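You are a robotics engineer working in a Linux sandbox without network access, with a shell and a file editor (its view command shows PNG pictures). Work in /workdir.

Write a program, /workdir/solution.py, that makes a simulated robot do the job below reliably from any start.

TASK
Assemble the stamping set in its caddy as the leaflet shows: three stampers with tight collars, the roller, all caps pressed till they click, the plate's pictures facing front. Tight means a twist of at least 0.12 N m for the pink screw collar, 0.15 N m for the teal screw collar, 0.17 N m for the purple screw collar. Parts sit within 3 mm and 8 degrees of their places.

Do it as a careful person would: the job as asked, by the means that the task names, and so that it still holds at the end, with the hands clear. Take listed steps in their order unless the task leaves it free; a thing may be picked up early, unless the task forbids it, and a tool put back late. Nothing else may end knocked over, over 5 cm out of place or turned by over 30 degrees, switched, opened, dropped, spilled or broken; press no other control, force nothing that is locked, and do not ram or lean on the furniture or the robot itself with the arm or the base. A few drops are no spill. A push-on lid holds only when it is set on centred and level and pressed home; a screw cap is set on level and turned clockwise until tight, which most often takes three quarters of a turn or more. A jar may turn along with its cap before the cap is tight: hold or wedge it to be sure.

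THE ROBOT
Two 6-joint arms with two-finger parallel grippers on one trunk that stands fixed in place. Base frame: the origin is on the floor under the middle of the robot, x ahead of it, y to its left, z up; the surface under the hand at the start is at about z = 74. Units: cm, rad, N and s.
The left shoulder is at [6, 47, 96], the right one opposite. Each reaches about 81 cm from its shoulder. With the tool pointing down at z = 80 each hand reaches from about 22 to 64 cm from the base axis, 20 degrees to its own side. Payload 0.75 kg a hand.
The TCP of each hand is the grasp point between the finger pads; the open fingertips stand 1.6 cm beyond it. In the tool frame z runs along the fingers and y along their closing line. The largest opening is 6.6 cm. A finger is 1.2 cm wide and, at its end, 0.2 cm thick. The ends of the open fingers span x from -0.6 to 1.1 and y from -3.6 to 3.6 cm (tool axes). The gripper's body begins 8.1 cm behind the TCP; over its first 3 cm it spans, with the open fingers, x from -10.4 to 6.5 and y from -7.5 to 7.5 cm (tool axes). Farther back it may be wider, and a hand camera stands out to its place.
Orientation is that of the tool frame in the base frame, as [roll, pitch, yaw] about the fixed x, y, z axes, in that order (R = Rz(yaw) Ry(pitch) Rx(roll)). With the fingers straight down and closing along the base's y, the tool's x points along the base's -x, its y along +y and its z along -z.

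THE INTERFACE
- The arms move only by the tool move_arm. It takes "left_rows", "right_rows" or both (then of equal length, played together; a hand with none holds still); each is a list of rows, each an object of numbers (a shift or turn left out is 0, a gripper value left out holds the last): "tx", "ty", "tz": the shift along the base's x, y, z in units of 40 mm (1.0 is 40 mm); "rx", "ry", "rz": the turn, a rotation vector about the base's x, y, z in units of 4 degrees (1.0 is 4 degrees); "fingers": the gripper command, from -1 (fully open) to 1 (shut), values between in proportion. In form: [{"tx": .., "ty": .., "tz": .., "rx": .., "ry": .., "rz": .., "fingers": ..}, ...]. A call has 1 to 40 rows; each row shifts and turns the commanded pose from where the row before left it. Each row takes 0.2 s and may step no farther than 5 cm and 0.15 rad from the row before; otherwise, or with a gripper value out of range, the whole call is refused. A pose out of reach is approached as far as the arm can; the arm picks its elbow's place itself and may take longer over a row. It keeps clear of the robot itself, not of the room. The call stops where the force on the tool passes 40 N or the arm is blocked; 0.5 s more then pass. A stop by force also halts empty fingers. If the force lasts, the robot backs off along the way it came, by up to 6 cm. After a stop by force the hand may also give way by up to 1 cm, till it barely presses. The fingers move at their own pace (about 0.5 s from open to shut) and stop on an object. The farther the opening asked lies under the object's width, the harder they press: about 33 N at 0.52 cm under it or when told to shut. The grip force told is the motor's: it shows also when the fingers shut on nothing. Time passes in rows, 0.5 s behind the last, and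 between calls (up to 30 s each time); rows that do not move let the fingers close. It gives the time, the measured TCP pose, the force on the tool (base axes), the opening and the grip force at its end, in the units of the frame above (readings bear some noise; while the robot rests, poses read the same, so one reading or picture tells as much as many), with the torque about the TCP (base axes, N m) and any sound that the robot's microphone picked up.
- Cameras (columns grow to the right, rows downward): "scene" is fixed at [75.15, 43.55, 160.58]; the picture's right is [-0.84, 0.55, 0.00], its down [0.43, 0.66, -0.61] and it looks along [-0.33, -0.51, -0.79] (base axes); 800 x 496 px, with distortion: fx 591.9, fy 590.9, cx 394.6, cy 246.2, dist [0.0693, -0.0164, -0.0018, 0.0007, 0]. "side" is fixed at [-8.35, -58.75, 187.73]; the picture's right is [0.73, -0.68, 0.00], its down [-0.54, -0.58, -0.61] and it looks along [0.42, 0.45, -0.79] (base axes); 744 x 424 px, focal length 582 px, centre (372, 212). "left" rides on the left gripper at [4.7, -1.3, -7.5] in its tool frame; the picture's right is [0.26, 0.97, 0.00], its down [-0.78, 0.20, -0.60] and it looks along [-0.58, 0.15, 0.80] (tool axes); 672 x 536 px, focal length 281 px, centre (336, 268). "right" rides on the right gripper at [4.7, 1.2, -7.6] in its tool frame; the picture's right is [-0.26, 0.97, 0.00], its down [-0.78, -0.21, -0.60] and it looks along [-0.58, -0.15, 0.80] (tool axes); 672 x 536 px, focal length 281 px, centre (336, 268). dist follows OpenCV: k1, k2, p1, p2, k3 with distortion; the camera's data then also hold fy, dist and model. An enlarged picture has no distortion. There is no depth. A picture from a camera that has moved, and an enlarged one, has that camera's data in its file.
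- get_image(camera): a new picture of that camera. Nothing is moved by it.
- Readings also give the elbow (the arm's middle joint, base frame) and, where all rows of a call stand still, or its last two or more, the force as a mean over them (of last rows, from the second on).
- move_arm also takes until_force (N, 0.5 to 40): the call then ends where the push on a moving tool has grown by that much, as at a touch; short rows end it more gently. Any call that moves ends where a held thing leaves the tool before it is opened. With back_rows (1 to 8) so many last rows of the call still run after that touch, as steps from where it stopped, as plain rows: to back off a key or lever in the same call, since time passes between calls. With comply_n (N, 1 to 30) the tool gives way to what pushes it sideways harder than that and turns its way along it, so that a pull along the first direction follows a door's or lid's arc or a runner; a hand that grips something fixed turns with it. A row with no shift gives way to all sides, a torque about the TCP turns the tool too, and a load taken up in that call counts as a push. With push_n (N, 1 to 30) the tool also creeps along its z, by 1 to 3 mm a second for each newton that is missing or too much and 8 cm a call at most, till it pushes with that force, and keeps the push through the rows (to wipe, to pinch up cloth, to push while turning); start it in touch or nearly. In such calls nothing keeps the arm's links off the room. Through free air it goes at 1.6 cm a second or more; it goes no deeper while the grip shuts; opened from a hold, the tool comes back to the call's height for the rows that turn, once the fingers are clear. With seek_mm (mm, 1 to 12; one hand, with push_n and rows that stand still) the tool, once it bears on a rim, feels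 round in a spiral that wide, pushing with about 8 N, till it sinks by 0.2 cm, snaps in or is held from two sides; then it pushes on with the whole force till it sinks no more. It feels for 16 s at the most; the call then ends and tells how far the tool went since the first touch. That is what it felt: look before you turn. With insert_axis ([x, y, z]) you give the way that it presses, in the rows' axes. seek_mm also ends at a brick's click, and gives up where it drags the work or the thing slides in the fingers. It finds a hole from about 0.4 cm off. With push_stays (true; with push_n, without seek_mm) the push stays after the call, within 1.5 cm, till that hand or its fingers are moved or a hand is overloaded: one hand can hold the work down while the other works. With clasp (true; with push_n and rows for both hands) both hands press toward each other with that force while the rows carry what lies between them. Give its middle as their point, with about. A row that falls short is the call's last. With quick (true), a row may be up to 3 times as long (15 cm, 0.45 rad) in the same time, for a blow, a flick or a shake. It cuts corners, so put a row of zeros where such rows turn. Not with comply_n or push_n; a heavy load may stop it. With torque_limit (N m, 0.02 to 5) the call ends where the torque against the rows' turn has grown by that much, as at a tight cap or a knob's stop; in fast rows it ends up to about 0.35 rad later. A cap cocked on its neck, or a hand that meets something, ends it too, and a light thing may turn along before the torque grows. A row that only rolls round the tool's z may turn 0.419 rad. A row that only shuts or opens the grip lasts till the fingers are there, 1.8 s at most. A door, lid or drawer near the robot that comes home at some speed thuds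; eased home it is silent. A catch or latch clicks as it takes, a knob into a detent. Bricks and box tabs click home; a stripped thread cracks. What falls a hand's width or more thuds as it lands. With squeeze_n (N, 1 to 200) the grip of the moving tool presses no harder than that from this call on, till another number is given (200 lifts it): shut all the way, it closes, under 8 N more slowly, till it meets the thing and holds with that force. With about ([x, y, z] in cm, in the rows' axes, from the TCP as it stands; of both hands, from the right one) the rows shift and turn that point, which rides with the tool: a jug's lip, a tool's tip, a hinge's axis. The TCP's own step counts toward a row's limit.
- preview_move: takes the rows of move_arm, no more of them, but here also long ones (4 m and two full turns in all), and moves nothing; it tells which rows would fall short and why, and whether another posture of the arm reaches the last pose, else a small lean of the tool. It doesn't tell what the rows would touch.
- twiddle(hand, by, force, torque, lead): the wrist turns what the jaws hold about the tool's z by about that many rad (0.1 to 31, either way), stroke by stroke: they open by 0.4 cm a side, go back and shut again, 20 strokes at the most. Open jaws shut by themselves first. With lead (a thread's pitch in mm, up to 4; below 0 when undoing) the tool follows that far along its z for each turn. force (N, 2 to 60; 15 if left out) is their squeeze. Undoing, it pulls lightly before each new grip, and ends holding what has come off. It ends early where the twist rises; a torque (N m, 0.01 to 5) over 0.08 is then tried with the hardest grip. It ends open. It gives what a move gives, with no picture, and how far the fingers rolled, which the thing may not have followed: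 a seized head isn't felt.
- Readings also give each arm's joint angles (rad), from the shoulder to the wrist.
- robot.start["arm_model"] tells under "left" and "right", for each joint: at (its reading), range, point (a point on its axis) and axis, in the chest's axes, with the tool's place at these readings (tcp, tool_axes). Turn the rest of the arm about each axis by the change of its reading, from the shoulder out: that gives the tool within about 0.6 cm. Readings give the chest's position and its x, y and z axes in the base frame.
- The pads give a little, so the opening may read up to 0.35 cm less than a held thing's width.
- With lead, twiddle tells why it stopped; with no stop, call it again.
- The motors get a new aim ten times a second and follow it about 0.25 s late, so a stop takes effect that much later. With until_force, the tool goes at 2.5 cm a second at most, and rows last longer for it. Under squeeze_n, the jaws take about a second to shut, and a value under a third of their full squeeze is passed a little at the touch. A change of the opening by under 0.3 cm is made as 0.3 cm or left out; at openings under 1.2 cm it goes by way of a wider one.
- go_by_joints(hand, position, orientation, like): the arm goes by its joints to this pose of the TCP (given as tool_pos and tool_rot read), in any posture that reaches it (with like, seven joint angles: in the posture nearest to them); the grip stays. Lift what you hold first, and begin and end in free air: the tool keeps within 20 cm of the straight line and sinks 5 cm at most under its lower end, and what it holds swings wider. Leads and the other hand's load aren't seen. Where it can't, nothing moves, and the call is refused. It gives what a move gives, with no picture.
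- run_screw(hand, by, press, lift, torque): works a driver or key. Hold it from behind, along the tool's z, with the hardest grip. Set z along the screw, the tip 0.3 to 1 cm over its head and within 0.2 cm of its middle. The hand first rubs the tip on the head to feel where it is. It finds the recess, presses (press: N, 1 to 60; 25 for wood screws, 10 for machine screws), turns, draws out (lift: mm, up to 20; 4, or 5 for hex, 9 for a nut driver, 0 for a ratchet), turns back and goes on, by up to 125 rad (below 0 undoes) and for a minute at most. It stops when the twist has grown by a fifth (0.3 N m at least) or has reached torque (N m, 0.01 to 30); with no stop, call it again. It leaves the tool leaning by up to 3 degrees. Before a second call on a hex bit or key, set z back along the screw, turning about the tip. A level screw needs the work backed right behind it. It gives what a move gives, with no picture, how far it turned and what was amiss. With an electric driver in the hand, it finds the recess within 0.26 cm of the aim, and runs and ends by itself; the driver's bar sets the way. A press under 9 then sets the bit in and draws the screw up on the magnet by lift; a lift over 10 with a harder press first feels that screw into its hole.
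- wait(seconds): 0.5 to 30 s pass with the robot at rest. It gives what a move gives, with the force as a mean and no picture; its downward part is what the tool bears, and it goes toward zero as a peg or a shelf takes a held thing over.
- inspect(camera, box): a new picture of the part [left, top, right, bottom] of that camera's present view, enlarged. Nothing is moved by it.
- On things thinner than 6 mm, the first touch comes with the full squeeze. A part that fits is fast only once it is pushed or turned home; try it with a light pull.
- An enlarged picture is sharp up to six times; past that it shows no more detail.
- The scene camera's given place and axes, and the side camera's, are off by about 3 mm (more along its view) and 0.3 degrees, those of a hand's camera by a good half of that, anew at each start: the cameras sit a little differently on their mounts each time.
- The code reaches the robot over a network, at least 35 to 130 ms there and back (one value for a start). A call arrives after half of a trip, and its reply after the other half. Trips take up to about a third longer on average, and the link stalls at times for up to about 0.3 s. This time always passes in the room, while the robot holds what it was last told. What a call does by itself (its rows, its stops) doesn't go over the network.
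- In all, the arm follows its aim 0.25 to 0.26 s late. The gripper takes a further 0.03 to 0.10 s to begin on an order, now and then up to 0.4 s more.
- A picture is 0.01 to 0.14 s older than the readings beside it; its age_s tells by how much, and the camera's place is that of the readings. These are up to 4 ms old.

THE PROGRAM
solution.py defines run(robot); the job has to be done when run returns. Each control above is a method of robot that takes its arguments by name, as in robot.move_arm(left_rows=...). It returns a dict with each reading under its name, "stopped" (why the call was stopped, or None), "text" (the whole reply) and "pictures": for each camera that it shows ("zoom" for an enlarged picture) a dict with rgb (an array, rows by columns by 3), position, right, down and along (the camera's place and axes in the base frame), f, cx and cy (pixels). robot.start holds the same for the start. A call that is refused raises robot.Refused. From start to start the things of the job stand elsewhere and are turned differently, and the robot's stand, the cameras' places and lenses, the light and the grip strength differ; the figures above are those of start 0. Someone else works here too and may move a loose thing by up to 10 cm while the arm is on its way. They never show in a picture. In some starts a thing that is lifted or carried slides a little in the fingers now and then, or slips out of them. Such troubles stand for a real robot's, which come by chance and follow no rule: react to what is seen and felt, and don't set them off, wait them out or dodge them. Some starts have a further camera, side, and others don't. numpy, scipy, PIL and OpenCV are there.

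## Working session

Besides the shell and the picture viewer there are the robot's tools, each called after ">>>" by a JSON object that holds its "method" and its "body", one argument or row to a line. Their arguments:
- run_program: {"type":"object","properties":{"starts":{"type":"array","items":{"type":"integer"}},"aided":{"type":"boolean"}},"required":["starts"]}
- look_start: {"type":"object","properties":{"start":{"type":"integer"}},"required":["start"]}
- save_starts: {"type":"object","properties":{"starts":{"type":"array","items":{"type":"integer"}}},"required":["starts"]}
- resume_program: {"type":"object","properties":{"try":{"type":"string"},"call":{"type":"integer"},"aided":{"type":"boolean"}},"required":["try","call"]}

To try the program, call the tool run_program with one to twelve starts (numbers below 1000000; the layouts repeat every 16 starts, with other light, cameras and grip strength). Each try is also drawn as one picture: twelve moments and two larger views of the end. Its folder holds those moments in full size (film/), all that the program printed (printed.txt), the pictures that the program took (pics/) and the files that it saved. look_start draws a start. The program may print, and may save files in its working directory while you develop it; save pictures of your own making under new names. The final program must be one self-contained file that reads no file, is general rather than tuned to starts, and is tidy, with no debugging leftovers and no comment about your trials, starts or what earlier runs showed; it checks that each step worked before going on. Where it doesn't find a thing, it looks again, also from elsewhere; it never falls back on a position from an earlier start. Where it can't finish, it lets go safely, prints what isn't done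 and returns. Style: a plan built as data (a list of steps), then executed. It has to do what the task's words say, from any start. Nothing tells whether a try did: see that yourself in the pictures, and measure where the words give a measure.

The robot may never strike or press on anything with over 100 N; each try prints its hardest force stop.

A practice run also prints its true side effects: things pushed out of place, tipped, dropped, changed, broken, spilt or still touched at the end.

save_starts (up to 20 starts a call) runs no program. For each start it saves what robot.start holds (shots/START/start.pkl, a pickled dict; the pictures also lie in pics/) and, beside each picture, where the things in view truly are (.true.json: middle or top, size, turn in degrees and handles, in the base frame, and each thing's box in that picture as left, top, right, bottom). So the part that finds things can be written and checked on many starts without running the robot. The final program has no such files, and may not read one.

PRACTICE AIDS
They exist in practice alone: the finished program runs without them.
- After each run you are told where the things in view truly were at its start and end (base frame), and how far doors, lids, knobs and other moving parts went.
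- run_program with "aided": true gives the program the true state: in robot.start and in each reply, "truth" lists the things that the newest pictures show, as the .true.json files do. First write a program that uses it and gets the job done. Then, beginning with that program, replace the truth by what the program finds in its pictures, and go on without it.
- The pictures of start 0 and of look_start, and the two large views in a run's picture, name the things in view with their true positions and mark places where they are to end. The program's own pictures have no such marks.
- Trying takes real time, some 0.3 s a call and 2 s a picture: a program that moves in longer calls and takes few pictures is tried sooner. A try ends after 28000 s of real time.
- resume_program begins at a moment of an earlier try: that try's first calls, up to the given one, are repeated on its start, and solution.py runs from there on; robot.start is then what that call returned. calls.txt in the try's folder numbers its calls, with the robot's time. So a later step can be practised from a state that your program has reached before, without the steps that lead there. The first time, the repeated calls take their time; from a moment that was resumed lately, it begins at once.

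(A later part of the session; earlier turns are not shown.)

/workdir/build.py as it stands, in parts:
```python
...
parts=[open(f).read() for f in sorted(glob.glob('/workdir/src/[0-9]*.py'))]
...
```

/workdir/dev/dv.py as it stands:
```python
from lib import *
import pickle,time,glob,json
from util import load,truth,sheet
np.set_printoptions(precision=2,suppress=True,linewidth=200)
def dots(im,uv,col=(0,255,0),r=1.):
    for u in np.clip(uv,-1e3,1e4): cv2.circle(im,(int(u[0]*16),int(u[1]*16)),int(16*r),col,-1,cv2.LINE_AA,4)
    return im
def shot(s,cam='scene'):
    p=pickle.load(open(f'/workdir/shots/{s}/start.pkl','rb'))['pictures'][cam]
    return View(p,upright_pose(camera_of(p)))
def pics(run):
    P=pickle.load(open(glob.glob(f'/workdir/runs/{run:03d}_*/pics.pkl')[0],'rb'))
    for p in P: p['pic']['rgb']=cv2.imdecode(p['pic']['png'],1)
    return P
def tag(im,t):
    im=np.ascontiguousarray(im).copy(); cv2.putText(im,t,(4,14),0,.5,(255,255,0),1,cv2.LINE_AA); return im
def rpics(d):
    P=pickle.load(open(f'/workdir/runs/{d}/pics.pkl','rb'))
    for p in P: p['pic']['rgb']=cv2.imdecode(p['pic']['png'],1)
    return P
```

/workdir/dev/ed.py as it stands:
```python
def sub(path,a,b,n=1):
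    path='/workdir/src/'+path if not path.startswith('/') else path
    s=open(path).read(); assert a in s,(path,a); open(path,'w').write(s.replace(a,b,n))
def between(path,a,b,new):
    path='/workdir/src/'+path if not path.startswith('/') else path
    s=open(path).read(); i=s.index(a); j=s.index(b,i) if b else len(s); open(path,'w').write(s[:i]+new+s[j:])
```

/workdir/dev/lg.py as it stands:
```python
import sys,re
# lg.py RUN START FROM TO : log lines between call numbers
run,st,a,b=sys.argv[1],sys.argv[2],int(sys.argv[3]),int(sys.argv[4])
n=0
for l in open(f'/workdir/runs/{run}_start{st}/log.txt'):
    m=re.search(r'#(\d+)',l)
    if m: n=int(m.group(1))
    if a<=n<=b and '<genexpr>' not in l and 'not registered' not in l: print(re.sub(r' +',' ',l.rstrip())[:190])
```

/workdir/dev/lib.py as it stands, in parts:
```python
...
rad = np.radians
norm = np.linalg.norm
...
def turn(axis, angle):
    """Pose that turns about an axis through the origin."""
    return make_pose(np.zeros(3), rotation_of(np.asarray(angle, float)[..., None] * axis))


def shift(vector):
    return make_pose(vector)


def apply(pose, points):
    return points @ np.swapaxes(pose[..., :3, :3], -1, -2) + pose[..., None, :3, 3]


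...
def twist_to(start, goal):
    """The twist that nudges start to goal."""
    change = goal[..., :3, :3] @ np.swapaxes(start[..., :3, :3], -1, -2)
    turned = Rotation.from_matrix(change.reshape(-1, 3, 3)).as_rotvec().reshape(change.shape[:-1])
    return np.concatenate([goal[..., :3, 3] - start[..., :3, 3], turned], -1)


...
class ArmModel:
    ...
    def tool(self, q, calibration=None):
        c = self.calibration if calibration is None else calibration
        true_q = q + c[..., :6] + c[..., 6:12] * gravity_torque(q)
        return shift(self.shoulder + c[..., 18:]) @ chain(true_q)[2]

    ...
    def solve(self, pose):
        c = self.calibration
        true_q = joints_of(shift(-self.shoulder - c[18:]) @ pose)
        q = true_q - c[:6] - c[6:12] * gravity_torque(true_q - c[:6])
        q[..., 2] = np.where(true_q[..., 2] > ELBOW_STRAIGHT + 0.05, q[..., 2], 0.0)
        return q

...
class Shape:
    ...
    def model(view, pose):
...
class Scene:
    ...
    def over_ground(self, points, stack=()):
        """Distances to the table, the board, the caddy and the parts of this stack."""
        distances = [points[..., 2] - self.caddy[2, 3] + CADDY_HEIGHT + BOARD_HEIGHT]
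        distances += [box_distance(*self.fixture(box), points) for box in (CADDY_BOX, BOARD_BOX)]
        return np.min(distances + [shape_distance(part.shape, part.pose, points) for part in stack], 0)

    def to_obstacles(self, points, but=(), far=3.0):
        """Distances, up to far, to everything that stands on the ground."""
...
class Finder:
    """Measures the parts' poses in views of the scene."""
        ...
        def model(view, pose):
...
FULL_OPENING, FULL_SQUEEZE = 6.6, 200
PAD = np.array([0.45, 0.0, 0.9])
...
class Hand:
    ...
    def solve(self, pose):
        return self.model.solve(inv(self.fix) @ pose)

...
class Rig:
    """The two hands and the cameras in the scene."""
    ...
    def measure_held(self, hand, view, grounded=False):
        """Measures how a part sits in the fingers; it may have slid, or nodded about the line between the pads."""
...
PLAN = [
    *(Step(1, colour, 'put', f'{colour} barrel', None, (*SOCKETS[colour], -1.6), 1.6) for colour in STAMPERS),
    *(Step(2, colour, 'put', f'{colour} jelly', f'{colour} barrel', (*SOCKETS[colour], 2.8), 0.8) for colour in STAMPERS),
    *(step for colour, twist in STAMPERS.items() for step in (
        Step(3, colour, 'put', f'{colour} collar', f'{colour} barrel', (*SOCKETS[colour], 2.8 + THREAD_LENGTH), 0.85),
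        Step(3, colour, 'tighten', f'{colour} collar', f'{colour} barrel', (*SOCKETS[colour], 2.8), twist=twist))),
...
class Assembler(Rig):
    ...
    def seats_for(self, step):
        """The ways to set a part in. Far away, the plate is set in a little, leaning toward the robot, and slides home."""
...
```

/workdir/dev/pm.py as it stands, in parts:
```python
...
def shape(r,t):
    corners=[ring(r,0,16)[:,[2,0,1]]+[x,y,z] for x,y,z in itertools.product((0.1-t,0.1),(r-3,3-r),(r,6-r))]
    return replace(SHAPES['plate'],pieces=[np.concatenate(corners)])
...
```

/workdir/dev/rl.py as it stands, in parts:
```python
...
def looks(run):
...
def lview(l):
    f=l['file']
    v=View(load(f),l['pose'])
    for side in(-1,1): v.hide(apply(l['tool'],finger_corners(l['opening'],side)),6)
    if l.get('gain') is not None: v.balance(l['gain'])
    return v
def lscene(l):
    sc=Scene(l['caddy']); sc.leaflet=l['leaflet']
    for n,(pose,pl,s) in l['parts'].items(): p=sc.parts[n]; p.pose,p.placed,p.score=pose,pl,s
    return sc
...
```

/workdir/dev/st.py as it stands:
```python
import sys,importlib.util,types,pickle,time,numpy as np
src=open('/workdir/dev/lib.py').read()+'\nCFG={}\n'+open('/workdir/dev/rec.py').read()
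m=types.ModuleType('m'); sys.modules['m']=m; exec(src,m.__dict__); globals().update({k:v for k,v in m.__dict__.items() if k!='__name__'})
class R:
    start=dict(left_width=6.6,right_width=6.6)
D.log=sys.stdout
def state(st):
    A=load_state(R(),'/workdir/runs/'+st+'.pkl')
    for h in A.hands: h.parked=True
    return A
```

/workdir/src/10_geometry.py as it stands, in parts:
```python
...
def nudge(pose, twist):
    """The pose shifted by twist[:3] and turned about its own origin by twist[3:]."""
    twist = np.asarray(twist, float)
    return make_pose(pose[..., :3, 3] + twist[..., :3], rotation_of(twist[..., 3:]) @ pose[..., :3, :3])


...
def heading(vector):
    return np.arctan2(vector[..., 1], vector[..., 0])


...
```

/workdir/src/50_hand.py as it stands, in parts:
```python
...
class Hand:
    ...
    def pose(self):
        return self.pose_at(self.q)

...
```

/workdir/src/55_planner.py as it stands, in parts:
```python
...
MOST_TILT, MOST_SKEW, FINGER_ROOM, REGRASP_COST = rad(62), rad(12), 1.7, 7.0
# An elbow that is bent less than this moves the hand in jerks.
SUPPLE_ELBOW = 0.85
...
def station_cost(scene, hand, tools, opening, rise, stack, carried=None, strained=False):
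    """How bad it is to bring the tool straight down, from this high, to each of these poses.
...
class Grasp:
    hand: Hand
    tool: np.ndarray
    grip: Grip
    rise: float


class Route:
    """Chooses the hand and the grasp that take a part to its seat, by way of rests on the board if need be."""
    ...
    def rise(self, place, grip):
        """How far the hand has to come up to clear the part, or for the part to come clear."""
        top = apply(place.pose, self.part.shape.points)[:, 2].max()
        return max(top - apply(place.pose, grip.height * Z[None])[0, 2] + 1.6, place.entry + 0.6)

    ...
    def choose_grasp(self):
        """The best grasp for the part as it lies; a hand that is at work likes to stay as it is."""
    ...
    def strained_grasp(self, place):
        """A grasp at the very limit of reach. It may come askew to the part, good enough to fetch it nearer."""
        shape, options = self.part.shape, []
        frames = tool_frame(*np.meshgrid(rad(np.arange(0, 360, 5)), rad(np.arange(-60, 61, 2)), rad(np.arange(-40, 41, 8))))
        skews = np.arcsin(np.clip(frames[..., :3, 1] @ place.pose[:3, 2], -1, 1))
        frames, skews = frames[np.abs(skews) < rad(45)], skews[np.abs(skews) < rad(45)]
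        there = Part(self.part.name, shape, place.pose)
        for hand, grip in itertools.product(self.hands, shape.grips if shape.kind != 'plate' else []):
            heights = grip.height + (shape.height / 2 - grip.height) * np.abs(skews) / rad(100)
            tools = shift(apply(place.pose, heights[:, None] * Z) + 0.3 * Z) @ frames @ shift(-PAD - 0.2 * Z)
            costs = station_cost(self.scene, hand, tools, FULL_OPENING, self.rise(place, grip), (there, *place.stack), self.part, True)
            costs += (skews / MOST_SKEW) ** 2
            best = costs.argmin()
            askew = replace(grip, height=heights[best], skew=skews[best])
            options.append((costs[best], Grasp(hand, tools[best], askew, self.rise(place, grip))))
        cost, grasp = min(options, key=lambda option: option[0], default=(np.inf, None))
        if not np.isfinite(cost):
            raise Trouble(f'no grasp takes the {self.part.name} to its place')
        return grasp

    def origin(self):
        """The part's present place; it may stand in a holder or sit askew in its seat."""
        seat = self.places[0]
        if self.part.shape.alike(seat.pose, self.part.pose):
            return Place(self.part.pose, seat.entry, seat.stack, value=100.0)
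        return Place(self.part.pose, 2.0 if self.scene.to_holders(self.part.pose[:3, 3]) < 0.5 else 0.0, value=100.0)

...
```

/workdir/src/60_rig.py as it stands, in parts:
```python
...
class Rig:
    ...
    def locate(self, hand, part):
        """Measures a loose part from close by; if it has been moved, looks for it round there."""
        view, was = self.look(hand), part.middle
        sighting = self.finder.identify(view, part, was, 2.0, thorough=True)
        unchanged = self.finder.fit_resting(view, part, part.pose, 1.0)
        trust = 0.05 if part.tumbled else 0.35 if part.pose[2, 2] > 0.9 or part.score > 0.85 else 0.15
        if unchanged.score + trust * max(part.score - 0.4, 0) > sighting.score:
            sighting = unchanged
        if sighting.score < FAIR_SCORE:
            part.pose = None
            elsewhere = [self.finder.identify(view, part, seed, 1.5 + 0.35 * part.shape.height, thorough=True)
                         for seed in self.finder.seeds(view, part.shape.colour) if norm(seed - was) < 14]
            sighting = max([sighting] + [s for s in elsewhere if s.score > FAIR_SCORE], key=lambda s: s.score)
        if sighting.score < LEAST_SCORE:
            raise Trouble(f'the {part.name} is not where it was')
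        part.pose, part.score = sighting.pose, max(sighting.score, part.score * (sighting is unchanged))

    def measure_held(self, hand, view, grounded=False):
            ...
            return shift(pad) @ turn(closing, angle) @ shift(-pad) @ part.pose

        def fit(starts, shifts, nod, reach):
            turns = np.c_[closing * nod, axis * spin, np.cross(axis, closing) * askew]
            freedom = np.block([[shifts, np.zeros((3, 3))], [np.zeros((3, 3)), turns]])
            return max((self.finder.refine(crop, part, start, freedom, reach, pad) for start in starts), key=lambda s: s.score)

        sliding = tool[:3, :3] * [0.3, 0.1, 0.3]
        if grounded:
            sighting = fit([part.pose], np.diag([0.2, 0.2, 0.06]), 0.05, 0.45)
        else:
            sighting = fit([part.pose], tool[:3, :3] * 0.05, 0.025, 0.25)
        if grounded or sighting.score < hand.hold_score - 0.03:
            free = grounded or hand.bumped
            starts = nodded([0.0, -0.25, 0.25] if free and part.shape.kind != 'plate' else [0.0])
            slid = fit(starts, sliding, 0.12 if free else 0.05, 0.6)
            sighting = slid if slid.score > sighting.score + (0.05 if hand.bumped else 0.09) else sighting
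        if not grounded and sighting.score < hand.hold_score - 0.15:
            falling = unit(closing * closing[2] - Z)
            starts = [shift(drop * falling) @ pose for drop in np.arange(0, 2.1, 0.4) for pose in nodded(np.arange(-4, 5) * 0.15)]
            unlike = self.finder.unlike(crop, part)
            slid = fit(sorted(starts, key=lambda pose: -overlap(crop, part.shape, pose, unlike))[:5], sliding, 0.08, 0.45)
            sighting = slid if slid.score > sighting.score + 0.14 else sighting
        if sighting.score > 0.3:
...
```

```bash
cd /workdir/dev; python - <<'E'
from ed import *
f='/workdir/src/60_rig.py'
sub(f,"""        if grounded:
            sighting = fit([part.pose], np.diag([0.2, 0.2, 0.06]), 0.05, 0.45)
        else:
            sighting = fit([part.pose], tool[:3, :3] * 0.05, 0.025, 0.25)
""","""        if grounded:
            sighting = fit([part.pose], np.diag([0.2, 0.2, 0.06]), 0.05, 0.45)
        else:
            sighting = fit([part.pose], tool[:3, :3] * 0.05, 0.025, 0.25)
        if spin and (grounded or hand.bumped):
            spun = fit(sighting.pose @ turn(Z, rad(np.array([-15, 15, 30]))), tool[:3, :3] * 0.1, 0.04, 0.3)
            sighting = spun if spun.score > sighting.score + 0.08 else sighting
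""")
sub(f,"part.pose[2, 2] > 0.9 or part.score > 0.85 else 0.15","part.pose[2, 2] > 0.9 or surely else 0.15")
sub(f,"        trust = 0.05 if","        surely = part.score > 0.85 and part.shape.colour != 'pale'\n        trust = 0.05 if")
E
cd ..; python build.py; cat dev/hd.py | head -40; sed -n 1,237p src/50_hand.py
```

```text
import glob,re,sys,numpy as np
# held measurements with a low score or a large error
for f in sorted(g for p in sys.argv[1:] for g in glob.glob(f'/workdir/runs/{p}_start*/log.txt')):
    part=None; best=0
    for l in open(f):
        m=re.match(r'STEP \d+ \w+ (.*) #',l)
        if m: part=m.group(1)
        if 'locate' in l: best=0
        m=re.search(r'#(\d+) held s(\S+) sup(\S+) w(\S+).*?(slide \S+)? +err \[(.*)\] tilt (\d+)/(\d+)',l)
        if m:
            s,sup=float(m.group(2)),float(m.group(3)); e=np.linalg.norm([float(x) for x in m.group(6).split()]); best=max(best,s); dt=abs(int(m.group(7))-int(m.group(8)))
            if s<.5*best or e>.55 or dt>8 or m.group(5): print(f.split('/')[-2],m.group(1),part,'s',s,'best',best,'sup',sup,'w',m.group(4),m.group(5) or '','err %.2f'%e,'tilt',m.group(7),m.group(8))
# ---------------------------------------------------------------- a hand

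FULL_OPENING, FULL_SQUEEZE = 6.6, 200
PAD = np.array([0.45, 0.0, 0.9])
FINGERTIP, FINGER_END = np.array([0.85, 0.0, 1.5]), np.array([0.45, 0.0, 1.5])
# Sections of a finger in the tool frame: z, x from and to, inner and outer face beyond half the opening.
FINGER = np.array([(1.5, -0.15, 1.05, 0.0, 0.25), (-5.5, -2.2, 3.1, 0.5, 2.7), (-8.1, -2.2, 3.1, 0.5, 2.7)])
# The rail, the two camera blocks and the wrist: opposite corners in the tool frame.
GRIPPER_BOXES = np.array([[(-2.2, -7.5, -11), (3.1, 7.5, -8)], [(4.2, -2.4, -10.2), (6.5, 2.4, -7.9)],
                          [(-11.4, -2.5, -15), (-6, 2.5, -10.5)], [(-3.7, -3, -23), (2.5, 3, -11)]])
JOINT_STIFFNESS = np.array([150.0, 330.0, 220.0, 40.0, 85.0, 12.0])
ROW_KEYS, ROW_UNITS = ('tx', 'ty', 'tz', 'rx', 'ry', 'rz'), np.r_[[4.0] * 3, [rad(4.0)] * 3]


def finger_corners(opening, side):
    return np.array([(x, side * (opening / 2 + y), z) for z, *sizes in FINGER for x in sizes[:2] for y in sizes[2:]])


def finger_points(opening):
    """Points all over both fingers, in the tool frame."""
    points = []
    for z in (1.5, 0.7, -0.3, -1.5, -3.0, -5.5, -8.1):
        _, back, front, inner, outer = (np.interp(-z, -FINGER[:, 0], column) for column in FINGER.T)
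        points += [(x, side * (opening / 2 + y), z)
                   for x in np.linspace(back, front, 3) for y in (inner, outer) for side in (-1, 1)]
    return np.array(points)


def box_points(low, high):
    """Points on the faces of a box."""
    grid = np.array(list(itertools.product(*(np.linspace(a, b, int((b - a) / 3.1) + 2) for a, b in zip(low, high)))))
    return grid[(np.isclose(grid, low) | np.isclose(grid, high)).any(1)]


GRIPPER_BODY = np.concatenate([box_points(*box) for box in GRIPPER_BOXES])


def gripper_points(opening):
    return np.r_[finger_points(opening), GRIPPER_BODY]


def sticking(q):
    """Middle and half width of the band, from a joint's aim, in which friction lets it come to rest."""
    weight = gravity_torque(q)
    middle = np.array([0, 3.5, 8, 0, -1, 1]) + np.array([0, 1.84, 0, 13, 10, 0]) * weight
    half = np.array([3, 4.5, 7.5, 3, 4, 3]) + np.array([0, 1.06, 0, 0, 0, 0]) * np.abs(weight)
    return middle / 1000, half / 1000


class Link:
    """The robot, its latest readings and the sounds heard so far."""

    def __init__(self, robot):
        self.robot, self.reading, self.sounds = robot, robot.start, []

    def call(self, control, **arguments):
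        try:
            reply = getattr(self.robot, control)(**arguments)
        except self.robot.Refused as refusal:
            raise Trouble(f'{control} was refused: {refusal}') from refusal
        if 'left_tool_pos' in reply:
            self.reading = reply
        self.sounds += [line for line in reply.get('text', '').splitlines() if line.startswith('heard')]
        return reply

    def picture(self, camera, box=None):
        if box is None:
            return self.call('get_image', camera=camera)['pictures'][camera]
        return self.call('inspect', camera=camera, box=[int(round(v)) for v in box])['pictures']['zoom']


class Hand:
    """Moves one arm. Poses are true ones: the arm model stands between them and the readings.

    The intent is where the joints are meant to be. The aim, which the robot is told, lies beyond it
    by their sag, by their friction (side says which way each last ran) and by the trim that landing finds.
    """

    def __init__(self, link, name):
        self.link, self.name, self.left = link, name, 1 if name == 'left' else -1
        start = link.reading
        shoulder = np.add(start['arm_model'][name]['point'][1], start['chest position'])
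        picture = start['pictures'][name] if name in start['pictures'] else link.picture(name)
        self.model = ArmModel(shoulder, inv(self.read_pose) @ upright_pose(camera_of(picture)))
        self.intent = self.aim = self.q
        self.side, self.trim, self.fix = np.zeros(6), np.zeros(6), np.eye(4)
        self.part, self.hold, self.first_hold = None, None, None
        self.hold_score, self.hold_in_doubt, self.bumped = 0.0, False, False
        self.parking, self.parked = None, False

    def reading(self, key):
        return np.array(self.link.reading[f'{self.name}_{key}'], float)

    @property
    def read_pose(self):
        return make_pose(self.reading('tool_pos'), Rotation.from_euler('xyz', self.reading('tool_rot')).as_matrix())

    @property
    def q(self):
        return self.model.joints_as_read(self.read_pose)

    @property
    def pose(self):
        return self.pose_at(self.q)

    @property
    def opening(self):
        return float(self.reading('width'))

    @property
    def slide(self):
        """How far the held part has slid between the pads since it was taken up."""
        return norm(apply(inv(self.hold), PAD[None]) - apply(inv(self.first_hold), PAD[None]))

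    def pose_at(self, q):
        return self.fix @ self.model.tool(q)

    def solve(self, pose):
        return self.model.solve(inv(self.fix) @ pose)

    def hulls(self, q):
        """Corners of convex bodies that enclose the gripper and the arm at these joint angles."""
        elbow, wrist, _ = chain(q)
        joints = self.model.shoulder + np.array([np.zeros(3), elbow, wrist])
        links = [np.r_[a + 5.5 * BOX_CORNERS, b + 5.5 * BOX_CORNERS] for a, b in zip(joints, joints[1:])]
        boxes = [box.mean(0) + BOX_CORNERS * (box[1] - box[0] + 2) / 2 for box in GRIPPER_BOXES]
        fingers = [finger_corners(self.opening, side) for side in (-1, 1)]
        return links + [apply(self.pose_at(q), body) for body in boxes + fingers]

    def send(self, aims, opening=None, **options):
        """Sends one row for each aim; after a stop the arm is left where it is."""
        for first in range(0, len(aims), 40):
            batch = chain(np.array([self.aim, *aims[first:first + 40]]))[2]
            rows = [dict(zip(ROW_KEYS, map(float, step))) for step in twist_to(batch[:-1], batch[1:]) / ROW_UNITS]
            if opening is not None:
                rows[0]['fingers'] = float(np.clip(1 - 2 * opening / FULL_OPENING, -1, 1))
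            stopped = self.link.call('move_arm', **{self.name + '_rows': rows}, **options)['stopped']
            self.aim = aims[first:first + 40][-1]
            if stopped:
                self.anchor()
                raise Trouble(stopped)

    def restate(self):
        """Tells the robot the aim anew, since rows tell only steps and their errors add up."""
        pose = self.model.as_read(self.aim)
        try:
            self.link.call('go_by_joints', hand=self.name, position=pose[:3, 3].tolist(),
                           orientation=Rotation.from_matrix(pose[:3, :3]).as_euler('xyz').tolist(),
                           like=self.reading('joint angles').tolist())
        except Trouble:
            return False
        return True

    def anchor(self):
        """Holds the arm where it is."""
        self.intent, self.side = self.q, np.zeros(6)
        self.aim = self.intent - sticking(self.intent)[0]
        if not self.restate():
            self.aim = self.q

    def aims_along(self, path, push):
        """Aims that take the joints along a path while the tool pushes down with this force."""
        corners = np.array([self.intent, *path])
        fine = np.concatenate([np.linspace(a, b, int(np.abs(b - a).max() / 0.01) + 3)[1:]
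                               for a, b in zip(corners, corners[1:])])
        sides = []
        for step in np.diff(fine, axis=0, prepend=corners[:1]):
            self.side = np.clip(self.side + step / 0.003, -1, 1)
            sides.append(self.side)
        self.intent = fine[-1]
        middle, half = sticking(fine)
        aims = fine - middle + np.array(sides) * half - self.trim
        return aims - np.array([jacobian(q)[2] for q in fine]) * push / 100 / JOINT_STIFFNESS if push else aims

    def rows_along(self, path, speed, spin=0.13, push=0.0):
        """The aims of rows that follow a path by at most speed cm and spin rad each."""
        aims = np.r_[self.aim[None], self.aims_along(path, push)]
        steps = twist_to(chain(aims[:-1])[2], chain(aims[1:])[2])
        effort = np.max([norm(steps[:, :3], axis=1) / speed, norm(steps[:, 3:], axis=1) / spin,
                         np.abs(np.diff(aims, axis=0)).max(1) / 0.2], 0)
        run = np.r_[0, np.cumsum(effort + 1e-9)]
        places = np.linspace(0, run[-1], int(np.ceil(run[-1])) + 1)[1:]
        return list(np.array([np.interp(places, run, angles) for angles in aims.T]).T)

    def follow(self, path, speed=3.0, spin=0.13, push=0.0):
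        aims = self.rows_along(path, speed, spin, push)
        self.parked = False
        self.send(aims + aims[-1:])

    def joints_for(self, pose):
        """Joint angles for a pose, or poses; at a joint's limit the pads keep their place and the tool turns instead."""
        def miss(angles):
            return twist_to(self.pose_at(angles) @ shift(PAD), pose @ shift(PAD)) * [1, 1, 1, 4, 4, 4]

        if pose.ndim > 2:
            return np.array([self.joints_for(each) for each in pose])
        exact = self.solve(pose)
        q = np.clip(exact, *JOINT_STOPS)
        return q if (q == exact).all() else least_squares(miss, q, bounds=JOINT_STOPS, ftol=1e-4, max_nfev=30).x

    def glide(self, goal, speed=1.2, push=0.0):
        """Goes straight to a pose."""
        start = self.pose_at(self.intent)
        twist = twist_to(start, goal)
        count = int(max(norm(twist[:3]) / 0.7, norm(twist[3:]) / 0.08)) + 1
        self.follow(self.joints_for(nudge(start, np.linspace(0, 1, count + 1)[1:, None] * twist)), speed, 0.1, push)

    def rise(self, height):
        self.glide(shift(height * Z) @ self.pose_at(self.intent))

    def set_fingers(self, opening, squeeze=FULL_SQUEEZE):
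        self.send([self.aim] * 2, opening, squeeze_n=squeeze)

    def relax(self):
        """Stops pushing and pulling."""
        self.intent, self.side = self.q, np.zeros(6)
        self.follow([self.intent], 0.8)

    def land(self, goal, point=PAD, tolerance=0.06, tries=4, onward=(0, 0, -1.2, 0, 0, 0)):
        """Comes to a pose in free air till this point of the tool is there.

        The joints stick, so each try backs off and comes in with every joint running as it will for the onward twist.
        """
        target = self.joints_for(goal)
        way = np.linalg.solve(jacobian(target), onward)
        way *= min(1.0, 0.1 / np.abs(way).max())
        run_up = way + np.where(way < -1e-3, -1, 1) * np.maximum(0.012 - np.abs(way), 0)
        for attempt in range(tries):
            self.follow([target - run_up], 1.5, 0.1)
            self.follow([target - way / 2, target], 0.45, 0.03)
            error = (apply(self.pose, point[None]) - apply(goal, point[None]))[0]
            if norm(error[:2]) < tolerance and abs(error[2]) < 2.5 * tolerance:
                break
            if attempt < tries - 1:
                self.trim = np.clip(self.trim + (self.q - target) * (0.7 if attempt else 1.0), -0.03, 0.03)
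```

```bash
cd /workdir/dev; cat > mh.py <<'E'
# mh.py RUN...: replay the first held measurement of barrels
from rl import *
import sys
class H: pass
for run in sys.argv[1:]:
    L=looks(run); prev=None
    for l in L:
        if l['held'] and 'barrel' in l['held'] and prev!=l['held']:
            R=Rig.__new__(Rig); R.scene=lscene(l); R.finder=Finder(R.scene); h=H(); h.part=R.scene.parts[l['held']]; h.pose=l['tool']; h.hold=l['hold']; h.part.pose=h.pose@h.hold; h.bumped=False; h.hold_score=0
            p0=h.part.pose; s=R.measure_held(h,lview(l),True); tw=twist_to(p0,s.pose)
            print(run,l['n'],l['held'],'s%.2f'%s.score,'spin %.0f'%np.degrees(tw[3:]@p0[:3,2]),tw[:3])
        prev=l['held']
E
python mh.py 040_start91 040_start82 040_start86 040_start92 040_start95 040_start90 040_start85 034_start70 034_start66 034_start75 | grep -v ^pics
```

```text
040_start91 117 teal barrel s0.44 spin -2 [-0.03  0.09 -0.02]
040_start91 147 teal barrel s0.72 spin -0 [-0.07  0.07  0.01]
040_start91 277 pink barrel s0.77 spin 1 [ 0.16  0.01 -0.1 ]
040_start91 309 pink barrel s0.83 spin -0 [0.06 0.06 0.04]
040_start91 459 pink barrel s0.92 spin -1 [ 0.05 -0.03  0.01]
040_start91 493 pink barrel s0.76 spin 30 [-0.05  0.06  0.2 ]
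040_start82 79 teal barrel s0.76 spin -4 [ 0.35 -0.05  0.03]
040_start82 113 teal barrel s0.85 spin 15 [-0.19 -0.01 -0.04]
040_start82 338 pink barrel s0.84 spin -12 [-0.17  0.15  0.19]
040_start82 403 purple barrel s0.97 spin -1 [ 0.01 -0.01  0.04]
040_start82 479 purple barrel s0.83 spin -2 [-0.02 -0.08  0.  ]
040_start82 530 teal barrel s0.93 spin 0 [ 0.03 -0.09 -0.01]
040_start86 77 teal barrel s0.71 spin 0 [ 0.03  0.12 -0.18]
040_start86 107 teal barrel s0.89 spin 2 [ 0.21 -0.09  0.15]
040_start86 156 pink barrel s0.85 spin -2 [ 0.03 -0.02  0.05]
040_start86 192 purple barrel s0.93 spin 0 [0.02 0.01 0.05]
040_start92 81 teal barrel s0.45 spin 6 [ 0.07  0.37 -0.08]
040_start92 122 purple barrel s0.96 spin -0 [-0.03  0.02  0.  ]
040_start92 164 pink barrel s0.78 spin 1 [ 0.17 -0.01  0.04]
040_start95 77 purple barrel s0.82 spin 1 [ 0.   -0.03  0.07]
040_start95 173 teal barrel s0.68 spin 0 [ 0.   -0.01  0.1 ]
040_start95 211 pink barrel s0.93 spin -0 [-0.09 -0.04  0.02]
040_start90 77 teal barrel s0.61 spin -2 [ 0.24 -0.02  0.05]
040_start90 107 teal barrel s0.90 spin -1 [-0.11  0.01  0.03]
040_start90 146 purple barrel s0.77 spin -1 [-0.07 -0.05  0.07]
040_start90 189 pink barrel s0.80 spin -0 [-0.01  0.02  0.04]
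040_start85 81 teal barrel s0.88 spin 1 [0.02 0.03 0.02]
040_start85 113 teal barrel s0.95 spin 1 [ 0.06  0.09 -0.09]
040_start85 153 purple barrel s0.84 spin -1 [0.03 0.03 0.08]
040_start85 195 pink barrel s0.89 spin -1 [0.08 0.07 0.03]
040_start85 227 pink barrel s0.89 spin 0 [ 0.01 -0.   -0.04]
034_start70 77 teal barrel s0.70 spin 2 [ 0.18 -0.12 -0.12]
034_start70 111 teal barrel s0.89 spin -5 [-0.02 -0.   -0.05]
034_start70 173 pink barrel s0.82 spin -1 [ 0.02 -0.07  0.02]
034_start70 231 purple barrel s0.89 spin -0 [-0.06  0.11  0.07]
034_start66 79 teal barrel s0.75 spin -3 [ 0.19 -0.03 -0.02]
034_start66 111 teal barrel s0.82 spin 1 [-0.02 -0.11 -0.01]
034_start66 155 pink barrel s0.93 spin 4 [0.03 0.05 0.04]
034_start66 209 purple barrel s0.97 spin 0 [-0.03  0.04  0.02]
034_start75 77 teal barrel s0.46 spin 0 [-0.01  0.12 -0.02]
034_start75 107 teal barrel s0.82 spin -2 [-0.13  0.12  0.09]
034_start75 147 purple barrel s0.84 spin -0 [-0.    0.01  0.06]
034_start75 223 pink barrel s0.85 spin 1 [ 0.01 -0.06  0.07]
034_start75 253 pink barrel s0.98 spin -1 [-0.08  0.02 -0.06]
```

```bash
cd /workdir; python dev/lg.py 040 92 0 200 | head -50; cat src/20_arm.py | sed -n 1,75p
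```

```text
 restate True left [-5. -1. 6. 5. -5. 1.] -> [ -4. 5. -10. 4. 0. 5.]
 #61 survey 138s caddy [53.1 -1.86 77.2 ] leaflet [69.95 1.64]
 teal barrel [66.01 3.56 75.58] s0.75 az 14 err [ 0.11 -0.09 -0.02] tilt 88/87
STEP 1 put teal barrel #61 t69
 grasp left tilt 50 az -25 camz -0.7 q [-0.7 1.21 0.74 0.58 0.37 -1.02] h1.4 skew 28 rise 3.5 66 49.5s
 #67 locate s0.75 [66.38 3.43 75.51] err [ 0.48 -0.21 -0.09] tilt 88/87
 grasp left tilt 52 az -40 camz -0.8 q [-0.62 1.21 0.77 -0.23 0.25 -0.03] h1.6 skew 43 rise 3.5 66 0.9s
 #73 locate s0.75 [66.36 3.37 75.55] err [ 0.46 -0.28 -0.05] tilt 86/87
 land 2 [-0.02 -0.2 0.19] trim [ 3. 2. -3. 2. 3. -2.]
 #79 down [ 0.04 -0.03 0.31] [-0.64 1.2 0.81 -0.07 0.18 -0.21] F [ 9.3 -4.4 3.8]
 #81 held s0.46 sup0.27 w3.05 foot [ 2. -0.7 0.63] err [ 0.44 0.32 -0.01] tilt 84/87
 #83 held s0.54 sup0.35 w3.02 foot [ 2.05 -0.62 0.6 ] err [0.46 0.29 0.01] tilt 84/87
 place rest [40.8 -0.1 76.29] up [0.5 0.86 0.05] v11.6 left tilt 46 az 20 camz -0.7 q [-1.17 1.04 1.02 0.9 1.18 -2.13]
 #84 move_arm STOP stopped in row 6 (left hand): the held thing left the tool; the commanded pose is now the measured one
 TROUBLE #85 stopped in row 6 (left hand): the held thing left the tool; the commanded pose is now the measured one
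 #106 survey 5s caddy [53.1 -1.86 77.2 ] leaflet [69.95 1.64]
 teal barrel [66.04 -1.15 75.59] s0.88 az -73 err [ 0.04 -0.09 -0.01] tilt 89/87
STEP 0 put purple barrel #106 t149
 grasp left tilt 37 az -83 camz -0.6 q [-0.44 0.51 1.94 -1.09 0.6 1.88] h4.4 rise 2.3 1 0.4s
 #112 locate s0.97 [42.7 18.87 77.4 ] err [ 0.1 -0.17 -0. ] tilt 1/0 dyaw -1
 grasp left tilt 37 az -84 camz -0.6 q [-0.43 0.51 1.94 -1.07 0.62 1.88] h4.4 rise 2.3 1 0.4s
 #116 locate s0.97 [42.66 18.96 77.47] err [ 0.06 -0.08 0.07] tilt 1/0 dyaw -1
 #122 held s0.96 sup0.97 w4.10 foot [ 3.1 -0.03 4.41] err [ 0.11 -0.17 0.1 ] tilt 1/0 dyaw -1
 #124 held s0.94 sup0.95 w4.10 foot [ 3.11 -0.03 4.4 ] err [ 0.07 -0.11 0.12] tilt 2/0 dyaw -1
 place seat left tilt 40 az -45 camz -0.6 q [-0.88 0.99 0.97 0.15 0.49 -0.21]
 #129 held s0.77 sup0.75 w4.10 foot [ 3.23 -0.02 4.62] err [0.07 0.01 0.09] tilt 1/2 dyaw 0
 #138 held s0.77 sup0.73 w4.10 foot [ 3.23 -0.02 4.6 ] err [ 0.02 -0.03 0.15] tilt 0/1 dyaw -0
 #138 insert from [-0.07 -0.03 1.95] [ 0.1 -0.1 0. ] true [-0.1 -0. 1.8]
 #141 INS purple barrel seat 0.13 F [-12. 13. 5.] | -5 d-3,-0 | 3 d6,-1 | 23 d9,-9
 #146 measure_seated purple barrel s0.77 sup0.71 moved [ 0.04 -0.04 0.07] err [ 0.08 -0.06 0.07] tilt 1/0 dyaw 0
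 => truth [51.6, -5.3, 78.2] tilt 0 yaw -90.0 off seat [ 0. -0. -0.]
STEP 2 put pink barrel #146 t209
 grasp left tilt 29 az -11 camz -0.5 q [-0.49 0.99 0.96 0.23 0.71 -0.45] h4.4 rise 2.3 1 0.1s
 #152 locate s0.92 [65.18 19.4 76.37] err [ 0.28 -0.05 -0.23] tilt 2/0 dyaw 1
 grasp left tilt 28 az -9 camz -0.5 q [-0.49 1. 0.93 0.24 0.74 -0.5 ] h4.4 rise 2.3 1 0.1s
 #156 locate s0.92 [64.99 19.4 76.51] err [ 0.09 -0.05 -0.09] tilt 2/0 dyaw 1
 #164 held s0.78 sup0.66 w2.51 foot [2.65 0.02 4.68] err [ 0.27 -0.06 -0.05] tilt 1/1 dyaw 2
 #166 held s0.77 sup0.73 w2.51 foot [2.67 0.01 4.66] err [ 0.22 0. -0.02] tilt 1/1 dyaw 2
 place seat left tilt 31 az -75 camz -0.5 q [-0.6 0.78 1.31 -0.53 0.69 1.04]
 #171 held s0.77 sup0.70 w2.51 foot [2.71 0.03 4.64] err [ 0.12 -0.17 0.03] tilt 0/2 dyaw 1
 #180 held s0.84 sup0.79 w2.51 foot [2.71 0.03 4.64] err [ 0.13 -0.17 0.01] tilt 0/2 dyaw 0
 #180 insert from [ 0.03 -0.07 2.21] [ 0. -0.1 -0.6] true [-0.11 0.1 2.2 ]
 #183 INS pink barrel seat 0.10 F [-6. 3. 4.] | 23 d-0,8 | 13 d1,-3 | 20 d0,-2
 #188 measure_seated pink barrel s0.79 sup0.75 moved [ 0.01 -0.02 0.03] err [ 0.05 -0.09 0.03] tilt 2/0 dyaw 0
 => truth [51.6, 8.3, 78.2] tilt 0 yaw 90.0 off seat [-0.01 -0. -0. ]
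STEP 1 put teal barrel #188 t269
 TROUBLE #188 no grasp takes the teal barrel to its place
# ---------------------------------------------------------------- arm model

UPPER_ARM, FOREARM, HAND = np.hypot(30.0, 6.0), 30.0, 20.0
ELBOW_STRAIGHT = np.arctan2(6.0, 30.0)
WRIST_TO_TOOL = turn(Y, -np.pi / 2) @ DOWN
JOINT_LOW = np.array([-3.0, -1.75, ELBOW_STRAIGHT + 0.24, -2.0, 0.25, -2.9])
JOINT_HIGH = np.array([3.0, 1.19, 2.75, 2.0, 2.12, 2.9])
JOINT_STOPS = (JOINT_LOW - 0.08, JOINT_HIGH + 0.03)
CALIBRATION_SPREAD = np.r_[0.02, 0.02, 0.02, 0.06, 0.03, 0.07, [0.004] * 6, [0.17] * 3, [0.003] * 3, 0.6, 0.6, 0.4]
UNMODELLED_SPREAD = np.r_[[0.07] * 3, [0.003] * 3]


def chain(q):
    """Elbow, wrist and tool pose, all from the shoulder, at these joint angles."""
    yaw = turn(Z, q[..., 0])
    elbow = (yaw @ turn(Y, q[..., 1] + ELBOW_STRAIGHT - np.pi / 2))[..., :3, 0] * UPPER_ARM
    forearm = yaw @ turn(Y, q[..., 1] + q[..., 2] - np.pi / 2)
    wrist = elbow + forearm[..., :3, 0] * FOREARM
    tool = forearm @ turn(X, q[..., 3]) @ turn(Y, q[..., 4]) @ turn(X, q[..., 5]) @ WRIST_TO_TOOL
    tool[..., :3, 3] = wrist + tool[..., :3, 2] * HAND
    return elbow, wrist, tool


def joints_of(tool):
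    """Joint angles for a tool pose from the shoulder; out of reach, the elbow is straight."""
    wrist = tool[..., :3, 3] - tool[..., :3, 2] * HAND
    stretch = ((wrist ** 2).sum(-1) - UPPER_ARM ** 2 - FOREARM ** 2) / (2 * UPPER_ARM * FOREARM)
    bend = np.arccos(np.clip(stretch, -1, 1))
    rise = (np.arctan2(wrist[..., 2], norm(wrist[..., :2], axis=-1))
            + np.arctan2(FOREARM * np.sin(bend), UPPER_ARM + FOREARM * np.cos(bend)))
    waist, shoulder, elbow = heading(wrist), np.pi / 2 - ELBOW_STRAIGHT - rise, bend + ELBOW_STRAIGHT
    forearm = turn(Z, waist) @ turn(Y, shoulder + elbow - np.pi / 2)
    rest = np.swapaxes(forearm, -1, -2) @ tool @ WRIST_TO_TOOL.T
    return np.stack([waist, shoulder, elbow, np.arctan2(rest[..., 1, 0], -rest[..., 2, 0]),
                     np.arccos(np.clip(rest[..., 0, 0], -1, 1)),
                     np.arctan2(rest[..., 0, 1], rest[..., 0, 2])], -1)


def jacobian(q):
    step = 1e-5
    return twist_to(chain(q)[2], chain(q + step * np.eye(6))[2]).T / step


def gravity_torque(q):
    """Rough torque (N m) of the arm's own weight at each joint."""
    def energy(angles):
        elbow, wrist, tool = chain(angles)
        return 0.0981 * (0.85 * elbow[..., 2] + 1.45 * wrist[..., 2] + 8 * tool[..., 2, 2])
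    step = 1e-4
    return (energy(q)[..., None] - energy(q[..., None, :] + step * np.eye(6))) / step


def lifted(q, angle):
    """Joint angles with the wrist raised about the shoulder by this angle and the tool turned as before."""
    tool = chain(q)[2]
    tool[..., :3, 3] += chain(q - angle * np.eye(6)[1])[1] - chain(q)[1]
    return np.clip(joints_of(tool), *JOINT_STOPS)


def within_limits(q):
    return ((q >= JOINT_LOW) & (q <= JOINT_HIGH)).all(-1)


class ArmModel:
    """Where a hand and its camera truly are, learnt from pictures of the caddy.

    The calibration holds the joints' zero errors, their give under the arm's weight,
    the camera's error on its mount and a shift of the whole arm.
    """

    def __init__(self, shoulder, mount):
        self.shoulder, self.mount = shoulder, mount
        self.calibration = np.zeros(len(CALIBRATION_SPREAD))
        self.covariance = np.diag(CALIBRATION_SPREAD ** 2)
        self.sightings = []
```

```bash
cd /workdir/dev; python - <<'E'
from ed import *
f='/workdir/src/55_planner.py'
sub(f,"""    grip: Grip
    rise: float
""","""    grip: Grip
    rise: float
    strained: bool = False
""")
sub(f,"Grasp(hand, tools[best], askew, self.rise(place, grip))","Grasp(hand, tools[best], askew, self.rise(place, grip), True)")
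sub(f,'''    def origin(self):
''','''    def choose_drag(self, grasp):
        """The level shift that brings a far part nearest to the hand's shoulder by a free way, or None."""
        part, shoulder = self.part, grasp.hand.model.shoulder
        ways = np.linspace(0, 1, 9)[:, None] * np.array(list(itertools.product(range(-8, 9), range(-8, 9), [0])))[:, None]
        gains = norm(part.middle - shoulder) - norm(part.middle + ways[:, -1] - shoulder, axis=1)
        for index in np.argsort(0.1 * norm(ways[:, -1], axis=1) ** 1.5 - gains)[:np.sum(gains > 1)]:
            moves = shift(ways[index] + DRAG_HEIGHT * Z)
            points = apply(moves @ part.pose, part.shape.points)
            room = np.minimum(self.scene.over_ground(points), self.scene.to_obstacles(points, [part])).min(1)
            costs = station_cost(self.scene, grasp.hand, (moves @ grasp.tool)[2:], FULL_OPENING, 0.5, (), part, True)
            if gains[index] > 1 and room.min() > min(room[0], DRAG_HEIGHT) - 0.1 and np.isfinite(costs).all():
                return ways[index, -1]
        return None

    def origin(self):
''')
sub(f,"# An elbow that is bent","DRAG_HEIGHT = 0.3\n# An elbow that is bent")
E
cd ..; python build.py; cd dev; cat > t3.py <<'E'
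from st import *
import glob
for stt in sorted(glob.glob('/workdir/runs/040_start92/state*'))[:6]: print(stt)
A=state('040_start92/state1_61'); p=A.scene.parts['teal barrel']; step=PLAN[1]
R=Route(A.scene,A.hands,p,A.seats_for(step))
p.pose=shift([.37,-.13,0])@p.pose
g=R.choose_grasp(); t=time.time(); d=R.choose_drag(g); print(d,time.time()-t)
for a in np.linspace(0,1,5): print(g.hand.solve(shift(a*d+.3*Z)@g.tool))
p.pose=shift(d)@p.pose; R.choose_grasp()
E
python t3.py
```

```text
/workdir/runs/040_start92/state0_106.pkl
/workdir/runs/040_start92/state1_188.pkl
/workdir/runs/040_start92/state1_207.pkl
/workdir/runs/040_start92/state1_221.pkl
/workdir/runs/040_start92/state1_235.pkl
/workdir/runs/040_start92/state1_249.pkl
  grasp left tilt 50 az -30 camz -0.7 q [-0.67  1.22  0.73  0.35  0.33 -0.73] h1.5 skew 32 rise 3.5 66 9.5s
[0. 3. 0.] 0.7151470184326172
[-0.67  1.21  0.73  0.35  0.34 -0.73]
[-0.66  1.19  0.78  0.36  0.31 -0.73]
[-0.65  1.16  0.83  0.36  0.28 -0.73]
[-0.64  1.14  0.88  0.36  0.25 -0.73]
[-0.63  1.12  0.92  0.36  0.23 -0.72]
  grasp left tilt 48 az -15 camz -0.7 q [-0.7   1.18  0.78  0.74  0.48 -1.29] h1.2 skew 18 rise 3.5 66 1.1s
```

```bash
cd /workdir/dev; python - <<'E'
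from ed import *
f='/workdir/src/55_planner.py'
between(f,"    def choose_drag(self, grasp):","    def origin(self):",'''    def choose_drag(self, grasp):
        """The level move that brings a far part nearest to the hand's shoulder by a free way, or None."""
        part, hand, pad = self.part, grasp.hand, apply(grasp.tool, PAD[None])[0]
        twists = np.array(list(itertools.product(range(-8, 9), range(-8, 9), [0], [0], [0], (0, -0.2, 0.2, -0.4, 0.4))))
        gains = norm(pad - hand.model.shoulder) - norm(pad + twists[:, :3] - hand.model.shoulder, axis=1)
        merits = gains - 0.1 * norm(twists[:, :3], axis=1) ** 1.5 - np.abs(twists[:, 5])
        for twist in twists[np.argsort(-merits)[:np.sum(merits > 0.3)]]:
            moves = nudge(shift(pad), np.linspace(0, 1, 9)[:, None] * twist) @ shift(DRAG_HEIGHT * Z - pad)
            points = apply(moves @ part.pose, part.shape.points)
            room = np.minimum(self.scene.over_ground(points), self.scene.to_obstacles(points, [part])).min(1)
            if room.min() > min(room[0], DRAG_HEIGHT) - 0.1 and np.isfinite(
                    station_cost(self.scene, hand, moves[2:] @ grasp.tool, FULL_OPENING, 0.5, (), part, True)).all():
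                return moves[-1]
        return None

''')
E
cd ..; python build.py; cd dev; cat > t3.py <<'E'
from st import *
for dx,dy in((0,0),(.37,-.13),(0,-1.5)):
    A=state('040_start92/state1_61'); p=A.scene.parts['teal barrel']; step=PLAN[1]
    R=Route(A.scene,A.hands,p,A.seats_for(step))
    p.pose=shift([dx,dy,0])@p.pose
    g=R.choose_grasp(); t=time.time(); d=R.choose_drag(g); print(twist_to(g.tool,d@g.tool),time.time()-t)
    for a in np.linspace(0,1,3): print(g.hand.solve(nudge(g.tool,a*twist_to(g.tool,d@g.tool))))
    p.pose=shift(-.3*Z)@d@p.pose; print(p.middle,np.degrees(heading(p.pose[:3,2]))); R.choose_grasp()
E
python t3.py; sed -n 1,100p ../src/10_geometry.py | grep -n "def nudge" -A8
```

```text
  grasp left tilt 50 az -25 camz -0.7 q [-0.7   1.21  0.74  0.58  0.37 -1.02] h1.4 skew 28 rise 3.5 66 9.2s
[-0.05  7.93  0.3   0.   -0.    0.2 ] 0.8555407524108887
[-0.7   1.21  0.74  0.58  0.37 -1.02]
[-0.67  1.11  0.96  0.87  0.33 -1.36]
[-0.64  1.03  1.11  1.11  0.33 -1.65]
[65.93 11.82 75.58] 25.869190895905994
  grasp left tilt 48 az 5 camz -0.7 q [-0.72  1.16  0.83  0.95  0.72 -1.43] h1.3 skew 21 rise 3.5 66 1.7s
  grasp left tilt 50 az -30 camz -0.7 q [-0.67  1.22  0.73  0.35  0.33 -0.73] h1.5 skew 32 rise 3.5 66 9.1s
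[-0.06  7.94  0.3  -0.    0.    0.2 ] 0.8955292701721191
[-0.67  1.22  0.73  0.35  0.33 -0.73]
[-0.65  1.11  0.95  0.68  0.26 -1.11]
[-0.61  1.03  1.11  1.02  0.25 -1.49]
[66.31 11.67 75.58] 25.869190895905994
  grasp left tilt 46 az 0 camz -0.7 q [-0.69  1.14  0.85  0.87  0.64 -1.43] h1.2 skew 20 rise 3.5 66 1.7s
53:def nudge(pose, twist):
54-    """The pose shifted by twist[:3] and turned about its own origin by twist[3:]."""
55-    twist = np.asarray(twist, float)
56-    return make_pose(pose[..., :3, 3] + twist[..., :3], rotation_of(twist[..., 3:]) @ pose[..., :3, :3])
57-
58-
59-def twist_to(start, goal):
60-    """The twist that nudges start to goal."""
61-    change = goal[..., :3, :3] @ np.swapaxes(start[..., :3, :3], -1, -2)Traceback (most recent call last):
  File "/workdir/dev/t3.py", line 6, in <module>
    g=R.choose_grasp(); t=time.time(); d=R.choose_drag(g); print(twist_to(g.tool,d@g.tool),time.time()-t)
  File "<string>", line 2665, in g
  File "<string>", line 1748, in choose_grasp
  File "<string>", line 1769, in strained_grasp
m.Trouble: no grasp takes the teal barrel to its place
```

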